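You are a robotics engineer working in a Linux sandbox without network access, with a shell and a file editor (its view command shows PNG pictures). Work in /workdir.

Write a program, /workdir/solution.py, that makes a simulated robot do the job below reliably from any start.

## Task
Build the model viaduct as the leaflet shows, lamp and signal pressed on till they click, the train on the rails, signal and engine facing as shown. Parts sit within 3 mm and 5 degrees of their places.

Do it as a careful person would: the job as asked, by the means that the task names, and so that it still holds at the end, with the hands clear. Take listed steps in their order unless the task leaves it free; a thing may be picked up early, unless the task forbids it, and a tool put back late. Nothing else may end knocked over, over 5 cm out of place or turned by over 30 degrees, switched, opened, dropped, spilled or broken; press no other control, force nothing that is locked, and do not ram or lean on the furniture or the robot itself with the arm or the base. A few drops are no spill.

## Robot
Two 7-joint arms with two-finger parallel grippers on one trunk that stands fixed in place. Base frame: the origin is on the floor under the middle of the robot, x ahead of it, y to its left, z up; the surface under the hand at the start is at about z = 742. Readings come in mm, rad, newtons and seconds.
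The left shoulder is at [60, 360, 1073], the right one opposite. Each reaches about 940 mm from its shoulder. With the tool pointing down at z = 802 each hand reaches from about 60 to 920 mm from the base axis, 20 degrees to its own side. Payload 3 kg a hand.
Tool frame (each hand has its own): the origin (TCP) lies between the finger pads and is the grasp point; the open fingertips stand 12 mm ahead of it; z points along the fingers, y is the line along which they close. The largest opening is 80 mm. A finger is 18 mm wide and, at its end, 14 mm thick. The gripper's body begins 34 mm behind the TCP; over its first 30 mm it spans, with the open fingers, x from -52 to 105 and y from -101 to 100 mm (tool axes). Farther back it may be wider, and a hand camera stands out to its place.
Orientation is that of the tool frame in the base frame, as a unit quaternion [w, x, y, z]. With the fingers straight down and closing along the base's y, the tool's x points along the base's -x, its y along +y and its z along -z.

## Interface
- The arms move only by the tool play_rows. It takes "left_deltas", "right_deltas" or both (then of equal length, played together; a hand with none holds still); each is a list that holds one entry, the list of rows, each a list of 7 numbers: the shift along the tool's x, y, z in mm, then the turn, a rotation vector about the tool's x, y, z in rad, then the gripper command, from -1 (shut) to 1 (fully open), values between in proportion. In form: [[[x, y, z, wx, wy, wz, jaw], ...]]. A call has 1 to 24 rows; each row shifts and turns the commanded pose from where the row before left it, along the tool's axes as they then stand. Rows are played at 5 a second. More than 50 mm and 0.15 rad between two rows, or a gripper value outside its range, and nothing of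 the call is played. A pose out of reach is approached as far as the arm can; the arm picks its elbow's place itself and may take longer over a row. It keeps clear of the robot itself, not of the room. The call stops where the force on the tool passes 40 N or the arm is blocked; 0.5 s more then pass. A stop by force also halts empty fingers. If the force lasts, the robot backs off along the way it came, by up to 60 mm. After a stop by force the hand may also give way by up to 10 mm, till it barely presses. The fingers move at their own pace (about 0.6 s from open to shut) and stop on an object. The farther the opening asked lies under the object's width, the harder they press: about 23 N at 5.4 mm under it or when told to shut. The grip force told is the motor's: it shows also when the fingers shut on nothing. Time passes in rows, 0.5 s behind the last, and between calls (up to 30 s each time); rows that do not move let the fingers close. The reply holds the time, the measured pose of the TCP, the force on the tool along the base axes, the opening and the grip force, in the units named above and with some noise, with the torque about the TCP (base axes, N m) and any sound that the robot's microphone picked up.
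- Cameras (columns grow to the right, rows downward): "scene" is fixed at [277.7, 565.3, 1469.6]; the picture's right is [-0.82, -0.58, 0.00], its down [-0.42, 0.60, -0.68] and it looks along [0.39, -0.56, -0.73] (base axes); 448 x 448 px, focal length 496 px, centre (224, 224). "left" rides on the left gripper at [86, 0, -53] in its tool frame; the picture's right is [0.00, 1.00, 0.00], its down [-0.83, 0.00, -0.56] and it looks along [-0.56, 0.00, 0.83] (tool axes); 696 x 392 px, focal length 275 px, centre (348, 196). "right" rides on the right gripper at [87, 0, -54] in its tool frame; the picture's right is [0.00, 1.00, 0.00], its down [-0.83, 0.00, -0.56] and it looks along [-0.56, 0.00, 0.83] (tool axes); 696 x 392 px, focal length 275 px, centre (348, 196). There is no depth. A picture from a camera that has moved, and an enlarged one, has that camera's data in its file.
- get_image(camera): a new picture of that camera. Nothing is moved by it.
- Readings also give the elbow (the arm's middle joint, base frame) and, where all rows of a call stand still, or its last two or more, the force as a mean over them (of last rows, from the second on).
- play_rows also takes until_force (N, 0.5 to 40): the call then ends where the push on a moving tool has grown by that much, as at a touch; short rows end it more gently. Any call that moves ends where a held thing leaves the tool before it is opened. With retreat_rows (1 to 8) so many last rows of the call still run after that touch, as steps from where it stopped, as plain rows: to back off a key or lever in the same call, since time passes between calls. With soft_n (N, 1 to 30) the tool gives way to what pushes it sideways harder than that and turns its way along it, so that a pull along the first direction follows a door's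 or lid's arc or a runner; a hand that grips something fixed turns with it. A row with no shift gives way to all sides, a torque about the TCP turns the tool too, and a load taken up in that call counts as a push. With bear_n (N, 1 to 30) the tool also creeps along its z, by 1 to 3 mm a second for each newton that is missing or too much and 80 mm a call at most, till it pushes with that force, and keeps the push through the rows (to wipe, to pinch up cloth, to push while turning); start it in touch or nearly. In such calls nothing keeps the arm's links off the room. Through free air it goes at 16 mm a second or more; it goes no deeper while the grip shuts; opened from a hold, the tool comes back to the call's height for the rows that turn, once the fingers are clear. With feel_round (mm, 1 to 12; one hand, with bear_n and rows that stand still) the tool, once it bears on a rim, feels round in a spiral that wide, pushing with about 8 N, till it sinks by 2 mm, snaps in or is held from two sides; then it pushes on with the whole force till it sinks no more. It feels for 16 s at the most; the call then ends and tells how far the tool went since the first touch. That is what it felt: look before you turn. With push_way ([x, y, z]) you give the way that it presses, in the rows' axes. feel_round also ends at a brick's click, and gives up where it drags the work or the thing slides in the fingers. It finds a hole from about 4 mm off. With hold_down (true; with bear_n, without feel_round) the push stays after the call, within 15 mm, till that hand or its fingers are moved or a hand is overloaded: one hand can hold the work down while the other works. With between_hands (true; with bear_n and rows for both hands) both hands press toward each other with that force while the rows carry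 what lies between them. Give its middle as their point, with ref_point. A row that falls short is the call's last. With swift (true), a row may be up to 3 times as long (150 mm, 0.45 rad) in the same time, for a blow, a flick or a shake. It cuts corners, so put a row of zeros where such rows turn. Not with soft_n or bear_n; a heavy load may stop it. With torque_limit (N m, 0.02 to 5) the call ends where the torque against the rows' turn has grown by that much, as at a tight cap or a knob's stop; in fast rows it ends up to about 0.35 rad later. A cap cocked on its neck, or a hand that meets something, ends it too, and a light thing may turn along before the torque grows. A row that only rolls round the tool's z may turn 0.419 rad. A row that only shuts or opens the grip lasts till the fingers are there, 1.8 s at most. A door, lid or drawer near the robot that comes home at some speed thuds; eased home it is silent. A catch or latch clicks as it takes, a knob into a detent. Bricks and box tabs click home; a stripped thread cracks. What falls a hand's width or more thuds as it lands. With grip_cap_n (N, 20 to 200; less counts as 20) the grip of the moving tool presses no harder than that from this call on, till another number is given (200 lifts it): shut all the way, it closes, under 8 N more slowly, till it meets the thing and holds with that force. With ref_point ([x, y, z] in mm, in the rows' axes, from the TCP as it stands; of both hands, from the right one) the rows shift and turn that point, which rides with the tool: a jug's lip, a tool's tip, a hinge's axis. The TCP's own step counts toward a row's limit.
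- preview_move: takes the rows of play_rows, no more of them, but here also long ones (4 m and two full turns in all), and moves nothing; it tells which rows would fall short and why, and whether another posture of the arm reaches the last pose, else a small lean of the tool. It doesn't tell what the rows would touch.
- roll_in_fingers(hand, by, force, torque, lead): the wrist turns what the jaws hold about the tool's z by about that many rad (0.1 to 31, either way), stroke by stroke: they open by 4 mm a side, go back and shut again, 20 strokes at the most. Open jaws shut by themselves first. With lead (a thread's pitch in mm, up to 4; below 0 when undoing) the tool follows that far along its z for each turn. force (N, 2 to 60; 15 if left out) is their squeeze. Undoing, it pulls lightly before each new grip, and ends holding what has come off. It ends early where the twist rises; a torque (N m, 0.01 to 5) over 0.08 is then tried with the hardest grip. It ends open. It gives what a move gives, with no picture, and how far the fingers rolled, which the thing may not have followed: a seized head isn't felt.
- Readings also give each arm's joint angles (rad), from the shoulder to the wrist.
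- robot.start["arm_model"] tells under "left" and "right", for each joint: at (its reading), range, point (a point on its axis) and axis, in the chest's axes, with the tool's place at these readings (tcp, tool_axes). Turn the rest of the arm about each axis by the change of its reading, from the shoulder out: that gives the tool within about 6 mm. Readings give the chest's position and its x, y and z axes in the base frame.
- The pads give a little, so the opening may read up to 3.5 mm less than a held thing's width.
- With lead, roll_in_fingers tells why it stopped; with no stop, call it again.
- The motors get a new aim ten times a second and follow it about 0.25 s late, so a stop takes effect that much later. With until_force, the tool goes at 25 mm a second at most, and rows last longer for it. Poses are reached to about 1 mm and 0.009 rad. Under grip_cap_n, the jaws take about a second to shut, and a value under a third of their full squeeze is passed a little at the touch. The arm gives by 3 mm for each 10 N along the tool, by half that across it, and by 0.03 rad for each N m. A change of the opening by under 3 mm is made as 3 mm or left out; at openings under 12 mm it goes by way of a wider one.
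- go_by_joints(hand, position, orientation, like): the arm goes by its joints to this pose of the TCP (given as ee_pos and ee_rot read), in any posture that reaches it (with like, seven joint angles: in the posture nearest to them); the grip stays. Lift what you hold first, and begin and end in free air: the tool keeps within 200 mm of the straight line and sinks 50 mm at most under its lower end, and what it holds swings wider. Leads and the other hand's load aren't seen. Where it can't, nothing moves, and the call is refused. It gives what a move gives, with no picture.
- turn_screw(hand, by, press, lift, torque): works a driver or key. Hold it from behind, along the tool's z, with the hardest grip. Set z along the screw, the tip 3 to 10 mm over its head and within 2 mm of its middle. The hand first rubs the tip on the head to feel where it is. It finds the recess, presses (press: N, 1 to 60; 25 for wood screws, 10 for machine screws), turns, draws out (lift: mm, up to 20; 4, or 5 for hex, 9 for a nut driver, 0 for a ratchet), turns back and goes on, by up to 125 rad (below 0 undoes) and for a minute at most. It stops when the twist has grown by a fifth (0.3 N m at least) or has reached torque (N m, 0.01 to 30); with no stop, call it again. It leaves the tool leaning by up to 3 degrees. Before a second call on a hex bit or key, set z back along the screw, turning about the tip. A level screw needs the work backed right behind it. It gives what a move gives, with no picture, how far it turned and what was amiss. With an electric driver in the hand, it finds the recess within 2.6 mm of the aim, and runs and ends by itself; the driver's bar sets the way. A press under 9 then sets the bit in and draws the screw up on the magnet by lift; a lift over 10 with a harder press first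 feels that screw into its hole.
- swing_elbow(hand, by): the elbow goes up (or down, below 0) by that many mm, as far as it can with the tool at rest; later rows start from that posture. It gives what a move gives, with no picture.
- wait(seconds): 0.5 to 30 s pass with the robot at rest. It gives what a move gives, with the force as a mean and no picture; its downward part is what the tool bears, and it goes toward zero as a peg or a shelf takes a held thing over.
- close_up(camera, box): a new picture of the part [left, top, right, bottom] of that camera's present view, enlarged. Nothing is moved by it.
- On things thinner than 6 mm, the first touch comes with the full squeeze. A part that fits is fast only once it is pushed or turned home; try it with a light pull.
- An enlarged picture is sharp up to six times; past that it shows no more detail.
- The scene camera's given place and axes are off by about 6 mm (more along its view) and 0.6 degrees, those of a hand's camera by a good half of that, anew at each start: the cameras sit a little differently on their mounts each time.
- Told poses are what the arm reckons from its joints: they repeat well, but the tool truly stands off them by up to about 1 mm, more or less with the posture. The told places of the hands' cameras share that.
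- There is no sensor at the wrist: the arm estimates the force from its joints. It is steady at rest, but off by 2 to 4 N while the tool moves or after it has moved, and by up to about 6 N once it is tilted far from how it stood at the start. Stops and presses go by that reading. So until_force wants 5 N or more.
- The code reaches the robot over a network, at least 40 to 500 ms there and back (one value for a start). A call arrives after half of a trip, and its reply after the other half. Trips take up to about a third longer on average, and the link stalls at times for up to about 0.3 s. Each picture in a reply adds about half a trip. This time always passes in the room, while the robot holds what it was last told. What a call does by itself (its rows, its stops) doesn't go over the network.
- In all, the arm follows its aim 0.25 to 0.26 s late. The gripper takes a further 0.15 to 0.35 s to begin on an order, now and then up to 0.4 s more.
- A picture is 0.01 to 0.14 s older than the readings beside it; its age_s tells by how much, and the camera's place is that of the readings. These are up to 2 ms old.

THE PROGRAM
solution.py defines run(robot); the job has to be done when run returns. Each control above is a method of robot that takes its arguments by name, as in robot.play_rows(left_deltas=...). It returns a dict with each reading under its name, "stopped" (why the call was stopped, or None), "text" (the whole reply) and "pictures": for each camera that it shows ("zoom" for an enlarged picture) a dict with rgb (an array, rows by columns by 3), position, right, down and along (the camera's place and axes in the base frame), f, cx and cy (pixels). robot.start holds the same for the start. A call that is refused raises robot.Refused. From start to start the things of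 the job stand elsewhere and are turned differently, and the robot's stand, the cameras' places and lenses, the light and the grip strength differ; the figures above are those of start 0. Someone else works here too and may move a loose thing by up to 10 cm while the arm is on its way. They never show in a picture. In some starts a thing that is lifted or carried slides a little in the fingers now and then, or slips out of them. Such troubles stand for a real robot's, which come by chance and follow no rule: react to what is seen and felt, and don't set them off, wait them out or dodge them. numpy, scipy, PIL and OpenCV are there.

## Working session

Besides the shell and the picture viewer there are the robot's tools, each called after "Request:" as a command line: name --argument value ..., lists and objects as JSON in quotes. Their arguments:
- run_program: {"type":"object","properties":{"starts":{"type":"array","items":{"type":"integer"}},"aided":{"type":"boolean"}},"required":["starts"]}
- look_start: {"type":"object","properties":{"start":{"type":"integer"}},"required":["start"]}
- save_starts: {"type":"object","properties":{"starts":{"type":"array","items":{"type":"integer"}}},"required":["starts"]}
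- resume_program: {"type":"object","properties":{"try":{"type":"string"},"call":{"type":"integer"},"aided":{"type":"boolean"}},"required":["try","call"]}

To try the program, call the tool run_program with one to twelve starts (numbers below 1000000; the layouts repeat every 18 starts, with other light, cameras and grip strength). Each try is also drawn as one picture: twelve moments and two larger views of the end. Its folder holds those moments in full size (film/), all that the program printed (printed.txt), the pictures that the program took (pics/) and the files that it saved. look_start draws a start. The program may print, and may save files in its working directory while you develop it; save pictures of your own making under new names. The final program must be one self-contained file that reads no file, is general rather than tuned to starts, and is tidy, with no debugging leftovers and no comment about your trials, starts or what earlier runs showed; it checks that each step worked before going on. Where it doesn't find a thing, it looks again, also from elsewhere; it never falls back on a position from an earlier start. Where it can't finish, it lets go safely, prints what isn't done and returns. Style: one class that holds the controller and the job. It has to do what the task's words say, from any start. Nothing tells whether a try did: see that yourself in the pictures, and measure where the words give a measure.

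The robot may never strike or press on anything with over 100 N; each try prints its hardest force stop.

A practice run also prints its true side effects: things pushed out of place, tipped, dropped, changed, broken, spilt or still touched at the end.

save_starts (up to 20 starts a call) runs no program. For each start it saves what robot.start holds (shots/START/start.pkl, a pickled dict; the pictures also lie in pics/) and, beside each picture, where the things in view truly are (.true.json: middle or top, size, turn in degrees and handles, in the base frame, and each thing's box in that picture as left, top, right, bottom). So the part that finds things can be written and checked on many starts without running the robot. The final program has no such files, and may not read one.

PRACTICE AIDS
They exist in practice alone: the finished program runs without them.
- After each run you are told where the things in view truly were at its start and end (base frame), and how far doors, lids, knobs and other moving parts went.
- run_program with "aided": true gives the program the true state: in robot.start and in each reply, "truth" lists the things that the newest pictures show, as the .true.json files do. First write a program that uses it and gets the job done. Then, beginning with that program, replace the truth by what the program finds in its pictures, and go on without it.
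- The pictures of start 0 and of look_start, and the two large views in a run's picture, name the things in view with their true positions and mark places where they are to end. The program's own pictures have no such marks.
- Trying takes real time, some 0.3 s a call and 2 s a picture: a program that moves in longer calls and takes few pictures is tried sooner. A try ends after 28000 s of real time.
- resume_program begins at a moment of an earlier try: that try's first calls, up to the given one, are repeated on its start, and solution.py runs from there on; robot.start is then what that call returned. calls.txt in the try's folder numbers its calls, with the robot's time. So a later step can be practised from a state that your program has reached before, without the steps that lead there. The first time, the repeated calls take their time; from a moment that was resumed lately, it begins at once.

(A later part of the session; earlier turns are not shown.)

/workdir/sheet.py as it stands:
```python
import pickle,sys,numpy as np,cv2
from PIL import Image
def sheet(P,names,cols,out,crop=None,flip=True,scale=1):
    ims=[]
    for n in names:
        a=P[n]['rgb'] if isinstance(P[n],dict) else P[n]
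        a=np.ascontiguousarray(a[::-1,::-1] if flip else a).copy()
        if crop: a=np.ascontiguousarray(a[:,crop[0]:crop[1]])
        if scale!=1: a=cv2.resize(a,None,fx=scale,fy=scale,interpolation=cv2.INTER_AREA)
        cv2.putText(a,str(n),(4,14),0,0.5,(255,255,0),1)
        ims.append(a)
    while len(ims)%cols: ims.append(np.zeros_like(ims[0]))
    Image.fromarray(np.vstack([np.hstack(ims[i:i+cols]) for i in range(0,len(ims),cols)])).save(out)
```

View /workdir/v/seq.png

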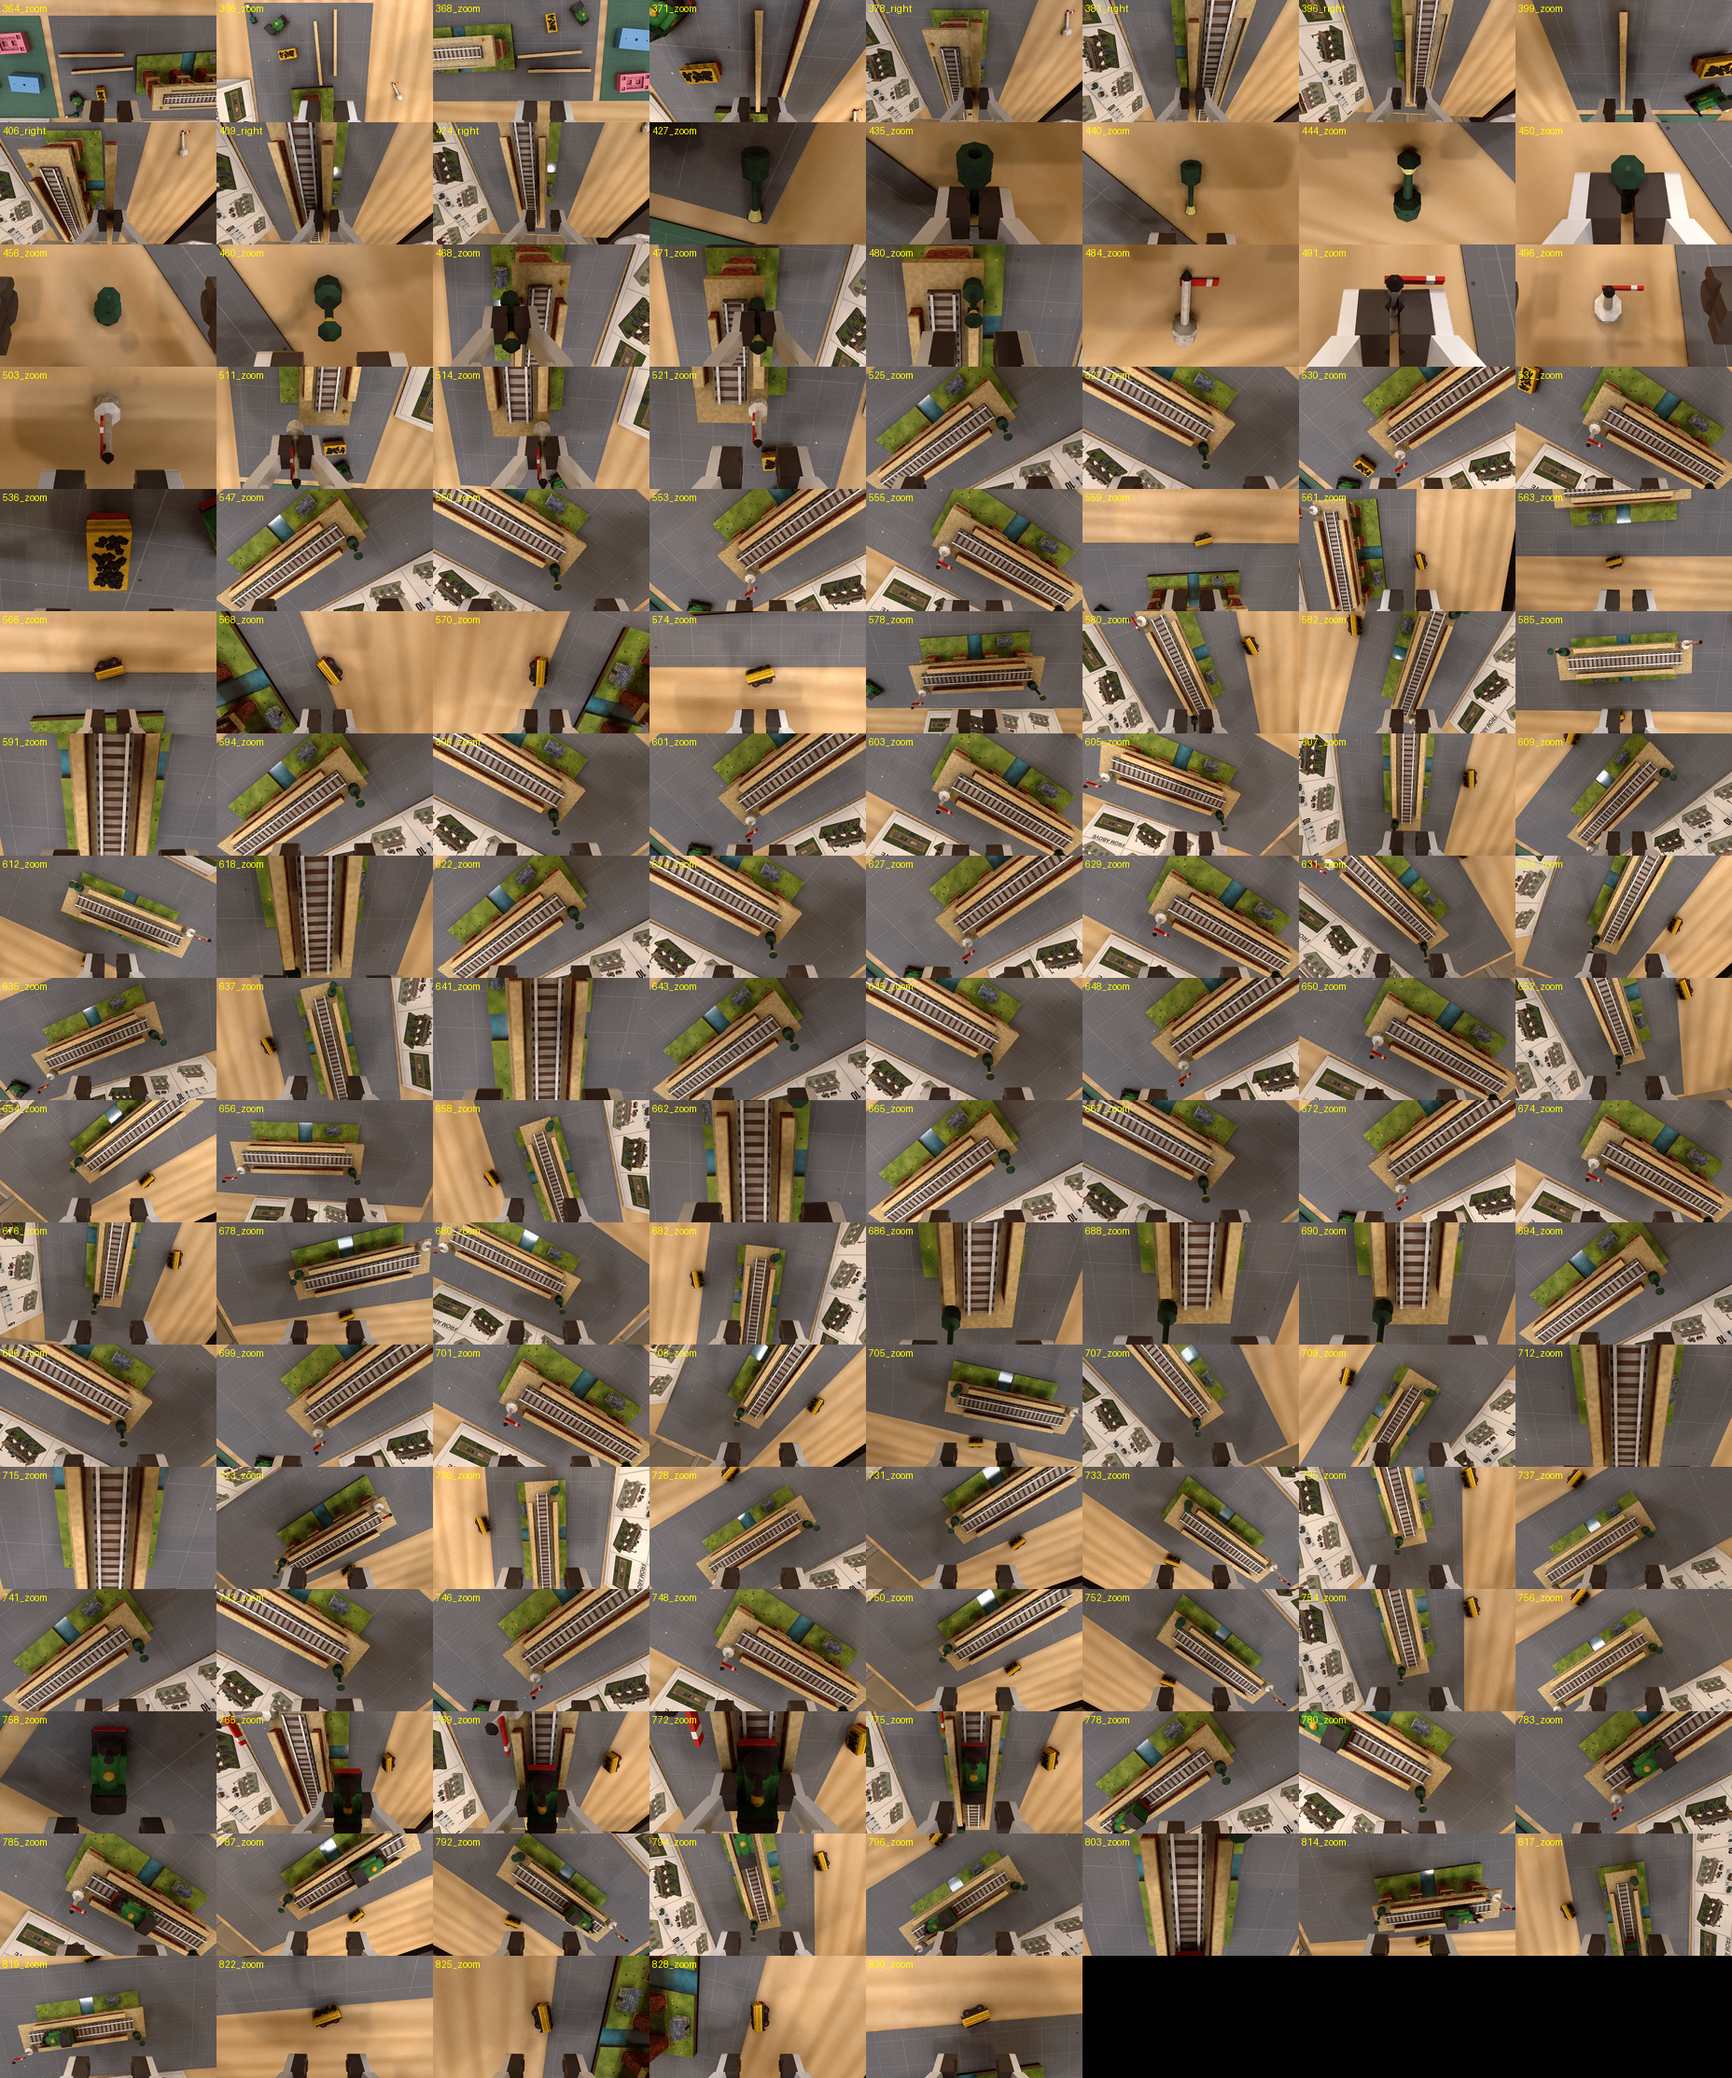

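```bash
cd /workdir && cp solution.py final_057.py; cat build.py debug.py dev.py d48.py; grep -n "^def \|^class \|^[A-Z_]* = " solution.py | cut -c1-130
```

```text
import glob,sys,re
parts=[open(f).read().rstrip('\n') for f in sorted(glob.glob('/workdir/src/*.py'))]
s='\n\n\n'.join(parts)+'\n'
if 'final' in sys.argv: s=''.join(l for l in s.splitlines(True) if not l.rstrip().endswith('#D'))
else: s+='\n\n'+open('/workdir/debug.py').read()
if 'resume' in sys.argv:
    import pickle,zlib,base64
    R=pickle.load(open(glob.glob(f'/workdir/runs/{sys.argv[2]}/rec.pkl')[0],'rb')); r=[r for r in R if r['what']=='state' and r['call']<=int(sys.argv[3])][-1]
    s=s.replace('_STATE = None',f"_STATE = ({r['call']}, {base64.b64encode(zlib.compress(r['blob']))!r})"); print('resume at call',r['call'])
if 'survey' in sys.argv: s+='\nViaductBuilder.build = lambda self: note_state(self)\n'
if 'inject' in sys.argv: s+='''
_seat = ViaductBuilder.seat
def _off(self, hand, slot, target, height):
    o = {9: (2.3, 0), 10: (-3.8, 0), 11: (2.3, 0)}.get(slot.number, (0, 0))
    note('INJECT', slot.kind.name, o)
    return _seat(self, hand, slot, shifted(target, self.base.frame[:3, :2] @ o), height)
ViaductBuilder.seat = _off
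'''
if 'stray' in sys.argv: s+='''
_build_in = ViaductBuilder.build_in
_DONE = set()
def _stray(self, hand, slot, twin):
    o = {0: (60, -70, 9), 4: (-45, 30, -6)}.get(slot.number)
    if o and slot.number not in _DONE:
        _DONE.add(slot.number); note('INJECT', slot.kind.name, o); T = self.base.frame
        self.move_model(pose(T[:3, 3] + (o[0], o[1], 0), turn(Z, o[2]) @ T[:3, :3]))
    return _build_in(self, hand, slot, twin)
ViaductBuilder.build_in = _stray
'''
compile(s,'solution.py','exec'); open('/workdir/solution.py','w').write(s); print(len(s.splitlines()),'lines')
# ---- dev only
import pickle, time, traceback, resource
_SELF = [None]
_LOG = open('log.txt', 'w', buffering=1); _REC = []; _T0 = time.time(); _N = [0, 0]
np.set_printoptions(legacy='1.25', suppress=True, precision=1, linewidth=200)
def _f(x):
    if isinstance(x, np.ndarray) and x.shape == (4, 4):
        return f'<{x[0,3]:.1f},{x[1,3]:.1f},{x[2,3]:.1f} yaw{np.degrees(np.arctan2(x[1,0],x[0,0])):.1f} tilt{np.degrees(np.arccos(np.clip(x[2,2],-1,1))):.1f}>'
    if isinstance(x, (float, np.floating)): return f'{x:.2f}'
    return str(x)
def note(*a): print(f'[{time.time()-_T0:.0f}s c{_N[1]}]', *map(_f, a), file=_LOG)
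def note_play(self, hand, rows, options):
    r = self.reading; t = self.tool(hand); extra = [l for l in r['text'].split('\n') if l.strip() and 'joints allow' not in l and not l.startswith(('left_', 'right_', 'time', 'chest', 'truth')) and 'stops so far' not in l]
    note(' play', hand[0], len(rows), options or '', f"t={r['time']:.0f}", t[:3, 3], 'err', t[:3, 3] - self.aim[hand][:3, 3], angle_between(t, self.aim[hand]), 'F', r[hand + '_force'], 'gap', self.gap(hand), 'el', int(r[hand + '_elbow'][2]), (r['stopped'] or '')[:70], ' | '.join(l for l in extra if l not in (r['stopped'] or ''))[:300])
def note_view(self, hand, view, picture, gap):
    view.number = _N[0]; _N[0] += 1; _SELF[0] = self
    _REC.append(dict(what='view', n=view.number, call=_N[1], hand=hand, jpg=cv2.imencode('.png', picture['rgb'])[1], f=view.f, cx=picture['cx'], cy=picture['cy'], camera=view.camera, raw=np.allclose(self.mount_error[hand], np.eye(4)), tool=view.tool, gap=gap, truth=_TRUTH[0]))
def note_fit(what, view, form, frame, sure, prior):
    name = getattr(form, 'name', 'asm'); d = apply(frame, form.centre) - apply(prior, form.centre)
    note(what, f'v{view.number}', name, float(sure), frame, 'd', d, np.degrees(rotation_between(prior, frame)))
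    _REC.append(dict(what=what, n=view.number, name=name, members=[(m.name, p) for m, p in form.members], frame=frame, prior=prior, sure=sure, blockers=[(b.name, p) for b, p in view.blockers[1:]]))
def note_world(self):
    note('world', self.mat, [p.kind.name for p in self.parts if p.frame is None])
    _REC.append(dict(what='world', mat=self.mat, fixtures=self.fixtures, base=self.base.frame, parts=[(p.kind.name, p.frame) for p in self.parts]))
def note_plan(p):
    t = p.part.frame @ p.grasp.frame; e = p.end @ p.grasp.frame
    lean = lambda t: round(float(np.degrees(np.arccos(np.clip(-t[2, 2], -1, 1)))))
    note('PLAN', p.part.kind.name, p.hand, 'cost', p.cost, 'w', p.grasp.width, 'lean', lean(t), lean(e), 'from', p.part.frame, 'to', 'slot' if p.twin is not None else p.end)
def note_state(self):
    start = {k: v for k, v in self.robot.start.items() if k not in ('pictures', 'truth')}
    start['pictures'] = {c: {**p, 'rgb': p['rgb'].shape} for c, p in self.robot.start['pictures'].items()}
    st = {k: getattr(self, k) for k in ('aim', 'opening', 'grey', 'mount', 'mount_error', 'parked', 'mat', 'fixtures')}
    st.update(start=start, base=self.base.frame, parts=[(p.frame, p.slot and p.slot.number, p.last_seen, p.early_moves, p.pressed) for p in self.parts], reading={k: v for k, v in self.reading.items() if k not in ('pictures', 'truth')})
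    _REC.append(dict(what='state', call=_N[1], blob=pickle.dumps(st))); note('state', resource.getrusage(resource.RUSAGE_SELF).ru_maxrss // 1024)
def _restore(robot):
    import base64, zlib
    st = pickle.loads(zlib.decompress(base64.b64decode(_STATE[1]))); _N[1] = _STATE[0]
    robot.start = st.pop('start')
    for p in robot.start['pictures'].values(): p['rgb'] = np.zeros(p['rgb'], np.uint8)
    self = ViaductBuilder(robot); self.base.frame = st.pop('base')
    for p, (frame, slot, seen, early, *more) in zip(self.parts, st.pop('parts')):
        p.frame, p.last_seen, p.early_moves = frame, seen, early; p.pressed = bool(more and more[0])
        if slot is not None: p.slot = self.slots[slot]; p.slot.part = p
    vars(self).update(st); self.survey = lambda: None
    self.run()
_STATE = None
_TRUTH = [None]
class _Robot:
    def __init__(s, r): s._r = r; s.start = r.start; s.Refused = r.Refused
    def __getattr__(s, name):
        def call(**k):
            _N[1] += 1; out = getattr(s._r, name)(**k); _TRUTH[0] = out.get('truth'); return out
        return call
_run = run
def run(robot):
    try: (_restore if _STATE else _run)(_Robot(robot))
    except Exception:
        note(traceback.format_exc()); print('CRASH', traceback.format_exc()[-300:])
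    finally:
        for r in _REC:
            if r.get('raw'): r['camera'] = r['camera'] @ _SELF[0].mount_error[r['hand']]
        note('rss', resource.getrusage(resource.RUSAGE_SELF).ru_maxrss // 1024, 'cpu', time.process_time())
        pickle.dump(_REC, open('rec.pkl', 'wb'))
import pickle,sys,json,time,glob,os
for f in sorted(glob.glob('/workdir/'+os.environ.get('SRC','src')+'/*.py')): exec(compile(open(f).read(),f,'exec'))
from PIL import Image
from sheet import sheet
np.set_printoptions(legacy='1.25',suppress=True,precision=2,linewidth=170)
def mkview(p,fix=np.eye(4)):
    R=np.array([p['right'],p['down'],p['along']]).T; U,_,V=np.linalg.svd(R)
    return SimpleNamespace(camera=pose(p['position'],U@V)@fix,f=p['f'],centre=np.array([p['cx'],p['cy']])-.5,rgb=p['rgb'],
        image=p["rgb"],blockers=[])
def overlay(v,form,T,others=(),img=None,col=(0,255,255)):
    img=v.rgb.copy() if img is None else img
    t=trace_edges(v,form,T,list(others),1,0.3)
    if t is None: return img
    P=apply(T,form.edges.points[t.index]);H=form.edges.half[t.index]@T[:3,:3].T*0.6
    for a,b in zip(project(v,P-H)[0],project(v,P+H)[0]):
        cv2.line(img,tuple(np.rint(a*16).astype(int)),tuple(np.rint(b*16).astype(int)),col,1,cv2.LINE_AA,4)
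    return img
NAMES={'scenic river base':'base','tall brick abutment':'abutment','brick pier':'pier','long brick parapet':'parapet','brick arch':'arch','viaduct deck':'deck','railway track':'track','model steam engine':'engine','model coal wagon':'wagon','model lineside hut':'hut','model lamp post':'lamp','model railway signal':'signal'}
def things_of(tr): return tr['things'] if isinstance(tr,dict) else tr
MOUNT=pose((86,0,-53),np.array([[0,1,0],[-.8273,0,-.5617],[-.5617,0,.8273]]).T)
def realview(p,M=np.eye(4),gap=80):
    cam=told_camera(p); v=make_view(p,cam@M,cam@inverse(MOUNT),gap); v.rgb=p['rgb']; return v
def note(*a,**k): pass
note_state=note_play=note_view=note_fit=note_world=note_plan=note
def load_rec(run):
    R=pickle.load(open(glob.glob(f'/workdir/runs/{run}/rec.pkl')[0],'rb')); return R
def rec_view(R,n):
    r=[r for r in R if r['what']=='view' and r['n']==n][0]; rgb=cv2.imdecode(r['jpg'],1)
    v=make_view(dict(rgb=rgb,f=r['f'],cx=r['cx'],cy=r['cy']),r['camera'],r['tool'],r['gap']); v.rgb=rgb; v.truth=r['truth']; return v
def yawof(T): return np.degrees(np.arctan2(T[1,0],T[0,0]))
def restored(run, call=99999):
    R=load_rec(run); r=[r for r in R if r['what']=='state' and r['call']<=call][-1]; st=pickle.loads(r['blob']); start=st.pop('start')
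    for p in start['pictures'].values(): p['rgb']=np.zeros(p['rgb'],np.uint8)
    B=ViaductBuilder(SimpleNamespace(start=start,Refused=KeyError)); B.base.frame=st.pop('base')
    for p,(frame,slot,seen,early,*more) in zip(B.parts,st.pop('parts')):
        p.frame,p.last_seen,p.early_moves=frame,seen,early; p.pressed=bool(more and more[0])
        if slot is not None: p.slot=B.slots[slot]; p.slot.part=p
    vars(B).update(st); B.call=r['call']; return B
def fs(x): return f'<{x[0,3]:.1f},{x[1,3]:.1f},{x[2,3]:.1f} yaw{yawof(x):.1f} tilt{np.degrees(np.arccos(np.clip(x[2,2],-1,1))):.1f}>'
def why(B,part,n=5,maxlean=70):
    kind=part.kind; gs=grasps_of(kind,part.frame); out=[]
    clouds={'fix':B.fixtures,'own':apply(part.frame,kind.skin)}
    for i,(k,T) in enumerate(B.things([part])):
        if np.linalg.norm(T[:3,3]-part.frame[:3,3])<300: clouds[k.name+str(i)]=apply(T,k.skin)
    for g in gs:
        t=part.frame@g.frame; lean=np.degrees(np.arccos(-t[2,2]))
        if lean>maxlean or abs(t[2,1])>.2: continue
        room=[solve_arm(a,[t])[1][0] for a in B.arms.values()]
        res={n:hand_gaps(t,g.opening,c) for n,c in clouds.items()}
        out.append((min(min(r[0],r[1]-2.7) for r in res.values()),f"w{g.width} lean{lean:.0f} yaw{yawof(t):.0f} room{np.array(room)} low{height_over_table(fingers(g.opening),t):.1f} "+str({n:np.array(r) for n,r in res.items() if r[0]<.5 or r[1]<3})))
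    print(kind.name,fs(part.frame),len(gs),B.mat)
    for o in sorted(out,key=lambda o:-o[0])[:n]: print('   ',o[1])
def topview(B,name='v/top.png',extra=()):
    s=1.3; img=np.full((int(760*s),int(1000*s),3),235,np.uint8)
    px=lambda P:np.rint(np.c_[(500-P[:,1])*s,(1050-P[:,0])*s]).astype(np.int32)
    n,r,f,l=B.mat; cv2.fillConvexPoly(img,px(np.array([[n,r],[f,r],[f,l],[n,l]])),(170,170,170))
    for p in px(B.fixtures[::3]): cv2.circle(img,tuple(p),1,(0,0,255),-1)
    for k,T in [*B.things(),*extra]:
        for so in k.solids: cv2.polylines(img,[cv2.convexHull(px(apply(T,so.points)))],True,(0,0,0),1)
        cv2.putText(img,getattr(k,'name','')[:4],tuple(px(T[None,:3,3])[0]+8),0,.4,(200,0,0),1)
    Image.fromarray(img).save(name)
RUNOF={**{s:f'015_start{s}' for s in (2,3,4,5)},**{s:f'017_start{s}' for s in (0,1,7,8,10,13)},**{s:f'018_start{s}' for s in (6,9,11,12,14,15,16,17)}}
def surveyed(s):
    R=load_rec(RUNOF[s]); return restored(RUNOF[s],[r for r in R if r['what']=='state'][0]['call'])
def world(s):
    B=surveyed(s); *fr,B.fixtures,B.mat=pickle.load(open(f'/workdir/v/world{s}.pkl','rb'))
    for p,f in zip(B.parts,fr): p.frame=f
    return B
from dev import *
R=load_rec(sys.argv[1]); ims={str(n):rec_view(R,int(n)).rgb for n in sys.argv[2:]}
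sheet(ims,list(ims),2,'v/fit.png')
15:TABLE_Z = 742.0
17:ELBOW_UP = np.array([0.0, 0.2, 0.0, 1.9, 0.0, 1.0, 0.0])
18:STRETCHED_ELBOW = 0.47
23:def pose(position=(0, 0, 0), rotation=None):
31:def turn(axis, degrees):
35:def inverse(frame):
39:def apply(frame, points):
43:def shifted(frame, shift):
47:def twisted(frame, twist, about):
53:def rotation_between(a, b):
58:def twist_between(a, b):
63:def angle_between(a, b):
67:def unit(vectors):
71:def upright_like(frame, other):
77:def nearest_on_way(poses, frame):
90:def solid(points, paint, top=None):
108:def box(xs, ys, zs, paint, top=None):
112:def block(length, width, zs, paint, top=None, at=(0, 0), chamfer=(0, 0)):
120:def lathe(profile, paint, at=(0, 0), sides=8, along_x=False):
127:def plate(xs, ys, zs, pockets, paint, top=None):
139:def stack_planes(solids):
147:def clearance(planes, points):
153:def hidden(planes, points, eye, skin=0.25):
166:def edge_samples(solids, planes, spacing):
201:def face_samples(solids, planes, spacing):
224:def body(solids):
232:def shape(solids, spacing):
242:def assembly(members):
256:def gap_between(form, frame, cloud, limit):
264:def height_over_table(form, frames):
269:def farthest_apart(form, a, b):
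274:def sits_at(kind, frame, goal):
283:def nearest_twin(kind, goal, frame):
291:def base_solids():
301:def pier_solids():
307:def abutment_solids():
315:def hut_solids():
321:def arch_solids():
333:def deck_solids():
340:def track_solids():
345:def parapet_solids():
349:def post_foot(paint):
354:def lamp_solids():
359:def signal_solids():
365:def wheels(xs):
370:def wagon_solids():
376:def engine_solids():
388:def resting_poses(form, symmetry):
405:def leaning_poses(form, symmetry):
416:def lowered(form, down):
423:def make_kind(name, solids, fold=1, spacing=4.0):
434:def make_kit():
446:STEPS = [('abutment', (-107, 0, 10), 180), ('abutment', (107, 0, 10), 0),
453:POSTS = ('lamp', 'signal')
454:INLAYS = ('track', 'parapet')
455:TRAIN = ('wagon', 'engine')
460:def finger_solids(gap, grown=0.0):
469:def hand_body_solids():
480:def fingers(gap, grown=0.0):
485:def hand_skin(gap):
489:HAND_BODY = body(hand_body_solids())
490:LENS = np.array([86.0, 0.0, -53.0])
495:def project(view, points):
502:def in_picture(view, pixels, margin=0):
507:def log_light(rgb):
511:def lookup(image, pixels):
517:def unblocked(view, points, bodies):
531:def trace_edges(view, form, frame, others, reach, width):
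568:def trace_all(views, form, frame, others, reach, width):
573:def nearest_steps(trace, expected, spread):
586:def slide_to_edges(views, form, frame, others, moves, reach):
601:def share_found(form, traces, found):
610:def snap_to_edges(views, form, frame, others, stiffness, prior=None, spreads=(1.0, 0.5, 0.25)):
639:def stiffness_of(shifts, degrees, axes=np.eye(3)):
645:def sureness_of(support, colour, showing=1.0):
650:def fit_in_hand(view, kind, frame, others, reach):
670:PAINTS = {
686:MAT_COLOUR = np.array([4.73, 0.10, 0.04], np.float32)
687:SHADOW_TINT = np.array([1, -0.12, -0.1], np.float32)
689:CELL = 2.0
690:MAT_SIZE = np.array([330, 760])
691:LEAFLET_WIDTH = 420
693:MARKS = {'base': ('cream', [(-70 + x, -44 + y, 10) for x in (-8, 0, 8) for y in (-4, 4)]),
695:SLEEPERS = [(x, 0, 9) for x in range(-96, 97, 6)]
698:def tones(image):
702:def packed(colours):
706:def unpacked(colours):
710:def likeness(colours, paint, shade=0.0, shadow=0.0):
719:def in_daylight(paints, upward):
724:def told_camera(picture):
729:def balanced(image, grey):
746:def make_view(picture, camera, tool, gap, grey=MAT_COLOUR):
756:def masked(view, bodies):
766:def plan_layer(views, area, z):
800:def look_from_above(kind, rest):
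826:def likely_poses(layer, area, kind, rest, level, taken, count, depth):
868:def overlaps(kind, frame, bodies, depth=2.5):
880:def colour_match(views, form, frame, others):
906:def level_moves(form, reach):
910:def settle(views, kind, frame, others, reach=4.0, loose=1.0):
931:def settle_lengthwise(views, kind, frame, others, loose=1.0):
943:def best_views(views, point, count=3):
952:def right_way_round(views, kind, frame):
967:def right_way_up(views, kind, frame, others):
976:def find_mat(layer, area):
986:def find_leaflets(layer, area, mat):
999:def find_strangers(views, known, mat):
1008:def refined(views, kind, guess, known, loose):
1020:def search(views, layer, area, kind, rests, known, level=TABLE_Z, count=4, loose=1.0):
1032:def area_about(spot, reach):
1036:def search_closely(views, kind, spot, known, hint=None):
1056:def better_match(view, kind, frame, sureness, others):
1073:def sight_base(view, kind, frame, reaches):
1087:def calibrate(views, kind, frame, reaches):
1112:def make_arm(model, chest):
1119:def forward(arm, angles):
1134:def solve_arm(arm, tools):
1169:GRIPS = {
1183:POST_WIDTH = 4.6
1184:MOST_ROLL = 0.55
1185:RELIEF_CORNER = np.array([-100, -900])
1188:def make_grasp(frame, width, cost, from_top=False):
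1197:def grasp_from(axis, angle, middle, width, depth, ahead=0, cost=0.0):
1207:def grasps_of(kind, frame):
1221:def grasps_of_lying_post(up):
1237:def pinches_of(kind):
1261:def touches_for(kind, frame, way):
1281:def ways_to_lie(kind):
1287:def best_for_each_move(kind, grasps, costs):
1295:def way_off(tool):
1300:def crowding(tool, opening, cloud):
1313:def catches_neighbour(tool, grasp, cloud):
1320:def share_hidden(tree, lens, points):
1326:def tools_for(frame, grasps):
1330:def posture_costs(kind, frame, grasps):
1342:def reach_costs(arm, tools):
1350:def grasp_costs(arms, kind, frame, grasps, cloud, seating=False):
1373:def seating_cost(kind, grasp):
1386:def stages_at(spot, kind, frame, cloud):
1398:def part_way(start, end, share, spin=0):
1405:def turn_on_way(start, end, spin):
1411:def line(start, end, step=40.0, spin=0):
1418:def followable(arm, poses):
1424:def keeps_clear(carried, tools, cloud, margin, height=0):
1431:def at_height(frame, z):
1435:def way_over(arm, start, end, carried, cloud, floor, step):
1450:def relief_of(cloud):
1458:def touching_heights(relief, skin, spots):
1467:def best_bends(arm, start, end, spin, skin, relief, mat):
1496:def low_way(arm, start, end, skin, cloud, mat, room):
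1514:def hands_apart(a, b, margin):
1521:def varied(grasps, costs):
1531:def meeting_pose(arms, kind, grasps, cloud):
1548:def looking_at(point, heading, slant, distance, mount):
1556:HANDS = ('left', 'right')
1557:SIDE = {'left': 1, 'right': -1}
1558:BENCH = (300, -620, 1040, 620)
1559:REGRASP_COST = 9.0
1560:POOR_SUPPORT = 0.6
1561:PLAY = np.repeat([1.5, 0.01], 3)
1562:INSPECTIONS = [number for number, step in enumerate(STEPS) if step[0] in ('deck', 'wagon')] + [len(STEPS)]
1563:FELL_SHORT = 'the arm fell short'
1566:def other_hand(hand):
1570:class ViaductBuilder:
2703:def run(robot):
```

```bash
cd /workdir && sed -n 364,375p solution.py; sed -n 386,445p solution.py; sed -n 668,760p solution.py; sed -n 878,975p solution.py; sed -n 1006,1072p solution.py; sed -n 1893,1935p solution.py
```

```text
def wheels(xs):
    rim = [(6 * np.cos(a), side, 6 + 6 * np.sin(a)) for a in np.radians(range(0, 360, 30)) for side in (-1.2, 1.2)]
    return [solid(np.add((x, y, 0), rim), 'black') for x in xs for y in (-7.5, 7.5)]


def wagon_solids():
    return [block(43.8, 23.9, (9.2, 12.6), 'black'),
            block(44.2, 23.9, (12.6, 26.4), 'yellow', 'load'), *wheels((-11, 11)),
            *(block(1, 22.2, (6.3, 12.5), 'scarlet', at=(x, 0)) for x in (-21.8, 21.8))]




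def resting_poses(form, symmetry):
    """The ways a shape can lie on a flat top, each as a pose with the shape's centre over the origin."""
    hulls = [ConvexHull(s.points) for s in form.solids]
    mass_centre = np.average([h.points.mean(0) for h in hulls], axis=0, weights=[h.volume for h in hulls])
    facets = ConvexHull(form.corners).equations
    heights = -(facets[:, :3] @ mass_centre + facets[:, 3])
    downs = []
    for down in (-Z, X, -X, Y, -Y, Z):
        for _ in range(20):
            down = facets[np.argmax(facets[:, :3] @ down / heights), :3]
        sole = form.corners[form.corners @ down > (form.corners @ down).max() - 0.3]
        steady = np.ptp(sole, axis=0).max() > 0.25 * np.ptp(form.corners @ down)
        if steady and all(down @ twin[:3, :3] @ other < 0.95 for other in downs for twin in symmetry):
            downs.append(down)
    return [lowered(form, down) for down in downs]


def leaning_poses(form, symmetry):
    """Poses in which a shape stands on one of its edges, as it does when it leans on something."""
    downs = []
    for axis, angle in product((X, Y, Z), np.arange(0, 360, 22.5)):
        down = turn(axis, angle) @ np.roll(axis, 1)
        low = np.ptp(form.corners @ down) < 105
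        if low and angle % 90 and all(down @ twin[:3, :3] @ other < 0.98 for other in downs for twin in symmetry):
            downs.append(down)
    return [lowered(form, down) for down in downs]


def lowered(form, down):
    """The pose in which a direction of a shape points down, its centre over the origin and its lowest point at 0."""
    rotation = Rotation.align_vectors([-Z], [down])[0].as_matrix()
    middle = rotation @ form.centre
    return pose((-middle[0], -middle[1], -(form.corners @ rotation[2]).min()), rotation)


def make_kind(name, solids, fold=1, spacing=4.0):
    """A kind of part: its shape, the turns about z that leave it looking the same, and its ways to lie."""
    kind = shape(solids, spacing)
    kind.name = name
    kind.symmetry = [pose(rotation=turn(Z, 360 * i / fold)) for i in range(fold)]
    kind.rests = resting_poses(kind, kind.symmetry)
    kind.leanings = leaning_poses(kind, kind.symmetry)
    kind.pinches = cache(partial(pinches_of, kind))
    return kind


def make_kit():
    kinds = [make_kind('base', base_solids(), spacing=5),
             make_kind('abutment', abutment_solids()), make_kind('pier', pier_solids(), 2),
             make_kind('hut', hut_solids(), 2, 3), make_kind('arch', arch_solids(), 2),
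             make_kind('deck', deck_solids()), make_kind('track', track_solids(), 2),
             make_kind('parapet', parapet_solids(), 2), make_kind('lamp', lamp_solids(), 8, 2.5),
             make_kind('signal', signal_solids(), spacing=2.5), make_kind('wagon', wagon_solids(), 2, 3),
             make_kind('engine', engine_solids(), spacing=3)]
    return {kind.name: kind for kind in kinds}


# The leaflet's steps in their order: the part, its place on the base, and its turn about z there.

# Brightness, red over green and green over blue (logarithms, against the grey mat), then the leeway of each.
PAINTS = {
    'baize': (-0.1, -0.4, 0.14, 0.45, 0.15, 0.1),
    'ballast': (0.05, 0.08, 0.09, 0.55, 0.12, 0.11), 'black': (-0.6, 0.08, 0.04, 0.5, 0.12, 0.12),
    'brass': (0.05, 0.17, 0.8, 0.45, 0.12, 0.3), 'brick': (-0.35, 0.6, 0.27, 0.45, 0.24, 0.15),
    'cream': (0.45, 0.06, 0.19, 0.45, 0.07, 0.08), 'dark green': (-0.45, -0.24, 0.16, 0.38, 0.13, 0.11),
    'door': (-0.55, -0.12, -0.04, 0.4, 0.16, 0.1), 'earth': (-0.3, 0.2, 0.27, 0.45, 0.12, 0.2),
    'glass': (0.42, 0.06, 0.42, 0.45, 0.11, 0.2), 'grass': (-0.04, -0.12, 0.75, 0.4, 0.1, 0.22),
    'green': (-0.35, -0.5, 0.5, 0.45, 0.18, 0.18), 'load': (-0.3, 0.2, 0.6, 0.9, 0.12, 0.7),
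    'mat': (-0.03, 0.0, 0.0, 0.35, 0.06, 0.05), 'paper': (0.55, 0.02, 0.04, 0.5, 0.08, 0.09),
    'pale brick': (-0.02, 0.44, 0.26, 0.42, 0.19, 0.14), 'pit': (0.0, 0.14, 0.28, 0.8, 0.13, 0.2),
    'red': (-0.25, 0.72, 0.25, 0.4, 0.25, 0.22), 'scarlet': (-0.1, 0.95, 0.12, 0.45, 0.35, 0.15),
    'slate': (-0.25, -0.01, -0.04, 0.4, 0.08, 0.06), 'steel': (0.5, 0.0, 0.03, 0.45, 0.08, 0.08),
    'stone': (0.35, 0.13, 0.33, 0.45, 0.09, 0.15), 'wall': (0.1, 0.09, 0.14, 0.5, 0.1, 0.12),
    'water': (-0.05, -0.4, -0.07, 0.45, 0.15, 0.1), 'white': (0.55, 0.04, 0.11, 0.36, 0.08, 0.09),
    'wood': (0.45, 0.15, 0.28, 0.35, 0.07, 0.1), 'yellow': (-0.05, 0.27, 1.05, 0.5, 0.12, 0.3),
}
MAT_COLOUR = np.array([4.73, 0.10, 0.04], np.float32)
SHADOW_TINT = np.array([1, -0.12, -0.1], np.float32)
SURE, VERY_SURE = 0.4, 0.55
CELL = 2.0
MAT_SIZE = np.array([330, 760])
LEAFLET_WIDTH = 420
# The marks that tell which way round a nearly symmetric part lies: their paint, and points on them.
MARKS = {'base': ('cream', [(-70 + x, -44 + y, 10) for x in (-8, 0, 8) for y in (-4, 4)]),
         'deck': ('brass', [(x, 21.5, z) for x in (-103, 103) for z in (18, 20, 21.5)])}
SLEEPERS = [(x, 0, 9) for x in range(-96, 97, 6)]


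def tones(image):
    return np.stack([image.mean(-1), image[..., 0] - image[..., 1], image[..., 1] - image[..., 2]], -1)


def packed(colours):
    return np.rint(80 * colours + 110).clip(0, 255).astype(np.uint8)


def unpacked(colours):
    return (colours.astype(np.float32) - 110) / 80


def likeness(colours, paint, shade=0.0, shadow=0.0):
    """How well colours suit a paint, 0 to 1, on a face that should be 'shade' and may be 'shadow' darker than a top."""
    spec = np.array(PAINTS[paint], np.float32)
    miss = colours - spec[:3]
    miss[..., 0] += shade
    miss -= miss[..., :1].clip(-np.reshape(shadow, (-1, 1)), 0) * SHADOW_TINT
    return 1 / (1 + ((miss / spec[3:]) ** 2).sum(-1) ** 2 / 4)


def in_daylight(paints, upward):
    """The paints as they look on faces whose normals point up by so much: brick that faces the light looks pale."""
    return np.where((paints == 'brick') & (upward > 0.8), 'pale brick', paints)


def told_camera(picture):
    axes = np.column_stack([picture['right'], picture['down'], picture['along']])
    return pose(picture['position'], Rotation.from_matrix(axes).as_matrix())


def balanced(image, grey):
    """A picture's colours against the grey mat's, which is sought near the given one; and the mat's colour.

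    In burnt-out spots a channel reads too low: they get at least the warm tint that all the pale paints have.
    """
    colours = tones(cv2.GaussianBlur(log_light(image), (0, 0), 1.0))
    sparse, centre = colours[::4, ::4].reshape(-1, 3), grey
    for share in (0.02, 0.05, 0.1):
        near = sparse[(np.abs(sparse - (grey[0], *centre[1:])) < (0.4, 0.08, 0.07)).all(1)]
        centre = np.median(near, axis=0) if len(near) > share * len(sparse) else grey
    colours -= centre
    burnt = cv2.GaussianBlur((image > 250).astype(np.float32), (0, 0), 1.0)
    colours[..., 1] += burnt[..., 0] * (0.09 - colours[..., 1]).clip(0)
    colours[..., 2] += burnt[..., 1] * 0.1
    return colours, centre


def make_view(picture, camera, tool, gap, grey=MAT_COLOUR):
    """A hand's picture made ready for use: with its colours balanced and the fingers masked."""
    image = np.ascontiguousarray(picture['rgb'], np.uint8)
    colours, grey = balanced(image, grey)
    view = SimpleNamespace(image=image, colours=packed(colours), grey=grey, camera=camera, tool=tool, f=picture['f'],
                           centre=np.array([picture['cx'], picture['cy']]) - 0.5,
                           blockers=[(fingers(round(gap), 1.0), tool)], mask=np.full(image.shape[:2], 255, np.uint8))
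    return masked(view, view.blockers)


def masked(view, bodies):
    """The view without the pixels that the (shape, pose) pairs cover."""
    mask = view.mask.copy()
    for form, frame in bodies:
        for s in form.solids:


def colour_match(views, form, frame, others):
    """How well the visible surface has its paints, 0 to 1, and how much of it the pictures show."""
    pick = slice(1200)
    points, normals = apply(frame, form.faces.points[pick]), form.faces.normals[pick] @ frame[:3, :3].T
    paints = in_daylight(form.faces.paints[pick], normals[:, 2])
    suits, showing = {}, 0.0
    for view in views:
        pixels = project(view, points)[0]
        seen = (unit(view.camera[:3, 3] - points) * normals).sum(1) > 0.25
        seen[seen] = ~hidden(form.planes, form.faces.points[pick][seen], apply(inverse(frame), view.camera[:3, 3]))
        possible = seen.sum()
        seen &= in_picture(view, pixels, 2)
        seen[seen] = unblocked(view, points[seen], others)
        showing = max(showing, seen.sum() / max(possible, 1))
        for paint in set(paints[seen]):
            chosen = seen & (paints == paint)
            shade = 0.3 * (1 - normals[chosen, 2].clip(0))
            shadow = (1 - np.linalg.norm(points[chosen] - view.tool[:3, 3], axis=1) / 200).clip(0)
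            colours = unpacked(lookup(view.colours, pixels[chosen]))
            suits.setdefault(paint, []).extend(likeness(colours, paint, shade, shadow))
    if not suits:
        return 0.0, 0.0
    means = [np.log(np.mean(values) + 0.03) for values in suits.values()]
    return np.exp(np.average(means, weights=[len(values) ** 0.5 for values in suits.values()])), showing


def level_moves(form, reach):
    return np.array([[reach, 0, 0, 0, 0, 0], [0, reach, 0, 0, 0, 0], [0, 0, 0, 0, 0, min(reach / form.radius, 0.2)]])


def settle(views, kind, frame, others, reach=4.0, loose=1.0):
    """Fits a thing that rests on a top to the pictures; gives its pose and how sure that is, 0 to 1.

    'loose' scales how far its height and lean may give, though it can't be sunk in the table.
    In being sure, each picture is allowed a small error of its own.
    """
    start = slide_to_edges(views, kind, frame, others, level_moves(kind, reach), reach)
    lean = loose * (1.5 if kind.radius < 70 else 0.6)
    stiffness = stiffness_of((reach, reach, 0.7 * loose), (lean, lean, 1.25 * reach))
    frame, support, _ = snap_to_edges(views, kind, start, others, stiffness, spreads=(1.5, 0.8, 0.4))
    possible = np.exp(-(min(0, height_over_table(kind, frame) + 3.5) / 4) ** 2)
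    if len(views) < 2:
        return frame, possible * sureness_of(support, *colour_match(views, kind, frame, others))
    verdicts, leeway = [], stiffness_of((1, 1, 0.5), (0.5, 0.5, 1))
    for view in views:
        own, support, _ = snap_to_edges([view], kind, frame, others, leeway, spreads=(0.8, 0.4))
        verdicts.append((support, *colour_match([view], kind, own, others)))
    supports, colours, showing = np.array(verdicts).T
    return frame, possible * np.average(sureness_of(supports, colours, showing.max()), weights=showing ** 2 + 1e-6)


def settle_lengthwise(views, kind, frame, others, loose=1.0):
    """As settle, but a long part, whose ends tell little, is tried at several places along its length."""
    frame, sureness = settle(views, kind, frame, others, loose=loose)
    shifts = (-24, -16, -8, 8, 16, 24) if kind.radius > 70 and sureness > 0.15 else ()
    tries = [settle(views, kind, frame @ pose(shift * X), others, loose=loose) for shift in shifts]
    if kind.name in INLAYS:
        tries = [fit for fit in tries
                 if any(in_picture(view, project(view, apply(fit[0], kind.corners))[0]).all() for view in views)]
    best = max(tries, key=lambda item: item[1], default=(frame, sureness))
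    return best if best[1] > sureness + 0.1 else (frame, sureness)


def best_views(views, point, count=3):
    """The pictures that show a point largest and nearest to their middle."""
    def worth(view):
        pixel, depth = project(view, point)
        edge = min(*pixel, *(np.array(view.image.shape[1::-1]) - pixel))
        return min(edge * depth / view.f, 40) * view.f / depth
    return sorted((view for view in views if worth(view) > 0), key=worth, reverse=True)[:count]


def right_way_round(views, kind, frame):
    """Of a nearly symmetric part's two headings, the one in which its marks show."""
    if kind.name not in MARKS:
        return frame
    paint, marks = MARKS[kind.name]

    def marked(heading):
        total = 0.0
        for view in views:
            pixels = project(view, apply(heading, marks))[0]
            total += likeness(unpacked(lookup(view.colours, pixels)), paint) @ in_picture(view, pixels)
        return total
    return max((frame, frame @ pose(rotation=turn(Z, 180))), key=marked)


def right_way_up(views, kind, frame, others):
    """The track's plain underside fits wherever the track does: it lies the right way up if its rails show."""
    if kind.name == 'track' and frame[2, 2] < -0.9:
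        upright, sureness = settle(views, kind, frame @ pose(kind.high[2] * Z, turn(X, 180)), others)
        if sureness > 0.3:
            return upright
    return frame




def refined(views, kind, guess, known, loose):
    """A list with the match (sureness, kind, pose) that a guess leads to; empty if a known thing is there."""
    near = best_views(views, apply(guess, kind.centre))
    frame, sureness = settle(near, kind, guess, known, loose=loose)
    if loose > 1:
        frame, sureness = settle(near, kind, frame, known, 3, loose)
    if overlaps(kind, frame, known, 2.5 + loose / 4):
        return []
    frame = right_way_round(best_views(views, frame[:3, 3], 8), kind, frame)
    return [(sureness, kind, right_way_up(near, kind, frame, known))]


def search(views, layer, area, kind, rests, known, level=TABLE_Z, count=4, loose=1.0):
    """Fair matches of a kind within the area and clear of the known things, as (sureness, kind, pose)."""
    guesses, wanted = [], (18 if kind.radius < 40 else 8) * count // (1 + len(rests) // 2)
    for rest in rests:
        for score, frame in likely_poses(layer, area, kind, rest, level, known, max(3, wanted), 1.5 + loose):
            colour, showing = colour_match(best_views(views, apply(frame, kind.centre)), kind, frame, known)
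            guesses.append((colour * min(1.0, 0.4 + showing) * score ** 0.5, frame))
    guesses.sort(key=lambda item: -item[0])
    return [match for _, guess in guesses[:2 * count + len(rests) - 1]
            for match in refined(views, kind, guess, known, loose)]


def area_about(spot, reach):
    return (*(spot[:2] - reach), *(spot[:2] + reach))


def search_closely(views, kind, spot, known, hint=None):
    """The best match (sureness, pose) of a kind that lies or leans near a spot, on the table or on known things."""
    area = area_about(spot, kind.radius + 45)
    layer = cache(partial(plan_layer, views, area))
    skins = [apply(frame, form.skin) for form, frame in known]
    beneath = [skin[np.linalg.norm(skin[:, :2] - spot[:2], axis=1) < 25, 2] for skin in skins]
    tops = sorted({TABLE_Z + 8 * round((heights.max() - TABLE_Z) / 8) for heights in beneath if len(heights)})
    found = [] if hint is None else refined(views, kind, hint, known, 3)
    for level, rests in product([TABLE_Z, *tops[-3:]], (kind.rests, kind.leanings)):
        found += search(views, layer, area, kind, rests, known, level, 2, loose=5)
    best = 0.0, None
    for sureness, _, frame in found:
        resting = max(frame[2, :3] @ (rest @ twin)[2, :3] for rest in kind.rests for twin in kind.symmetry) > 0.99
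        if not resting or height_over_table(kind, frame) > 4:
            sureness -= 0.05 if gap_between(kind, frame, np.vstack(skins), 6) < 5 else 0.2
        if sureness > best[0]:
            best = sureness, frame
    return best


def better_match(view, kind, frame, sureness, others):
    """Another way of lying, at about the same place, if it suits the picture clearly better; gives pose and sureness.

    A way that explains only a strip of what a sure fit covers doesn't count.
    """
    def covered(place):
        return ConvexHull(project(view, apply(place, kind.corners))[0]).volume

    spot = apply(frame, kind.centre)
    area = area_about(spot, kind.radius + 45)
    rivals = search([view], cache(partial(plan_layer, [view], area)), area, kind, kind.rests, others, count=2, loose=3)
    rivals = [(rival, score) for score, _, rival in rivals if np.linalg.norm(apply(rival, kind.centre) - spot) < 25
              and (sureness < SURE or covered(rival) > 0.7 * covered(frame))]
    rival, score = max(rivals, key=lambda item: item[1], default=(None, 0))
    return (nearest_twin(kind, rival, frame), score) if score > max(SURE, sureness) + 0.1 else (frame, sureness)



    def survey(self):
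        self.find_bench()
        slanted, above = (left + right for left, right in zip(*map(self.calibrate_camera, HANDS)))
        self.find_all(above, above + slanted)
        self.follow_hints(0)
        if self.lost():
            self.search_in(self.sweep('left', 25) + self.sweep('right', 25), BENCH)

    def find_all(self, above, views):
        layer = cache(partial(plan_layer, above, BENCH))
        self.mat = find_mat(layer, BENCH)
        leaflets = find_leaflets(layer, BENCH, self.mat)
        area = self.mat + (-110, -50, 50, 50)
        layer = cache(partial(plan_layer, above, area))
        self.find_lost(views, layer, area, usual=True)
        self.find_lost(views, layer, area)
        self.fixtures = np.vstack([leaflets, find_strangers(above, self.things(), self.mat)])

    def find_lost(self, views, layer, area, usual=False, level=TABLE_Z):
        """Searches the pictures for parts never seen, lying in their usual way, or for all lost parts, lying in any.

        Matches that are too poor to rely on are kept as hints.
        """
        for large in (True, False):
            lost = [part for part in self.lost() if (part.kind.name in ('deck', 'arch', 'track')) == large
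                    and (part.last_seen is None or not usual)]
            found = []
            for name in sorted({part.kind.name for part in lost}):
                kind = self.kit[name]
                rests = [rest for rest in kind.rests if not usual or (rest[2, 2] > 0.9) != (name in POSTS)]
                wanted = sum(part.kind is kind for part in lost)
                found += search(views, layer, area, kind, rests, self.things(), level, 2 + wanted)
            found = [(sureness - 0.07 * self.times_fooled(kind, frame), kind, frame) for sureness, kind, frame in found]
            for sureness, kind, frame in sorted(found, key=lambda item: -item[0]):
                part = next((part for part in lost if part.kind is kind and part.frame is None), None)
                if part and not overlaps(kind, frame, self.things()):
                    if sureness > (SURE + 0.1 * (kind.radius > 70) if usual else VERY_SURE + 0.15):
                        near = best_views(views, frame[:3, 3], 4)
                        part.frame = settle_lengthwise(near, kind, frame, self.things())[0]
                    else:
                        self.hints.append((sureness, kind, frame))
```

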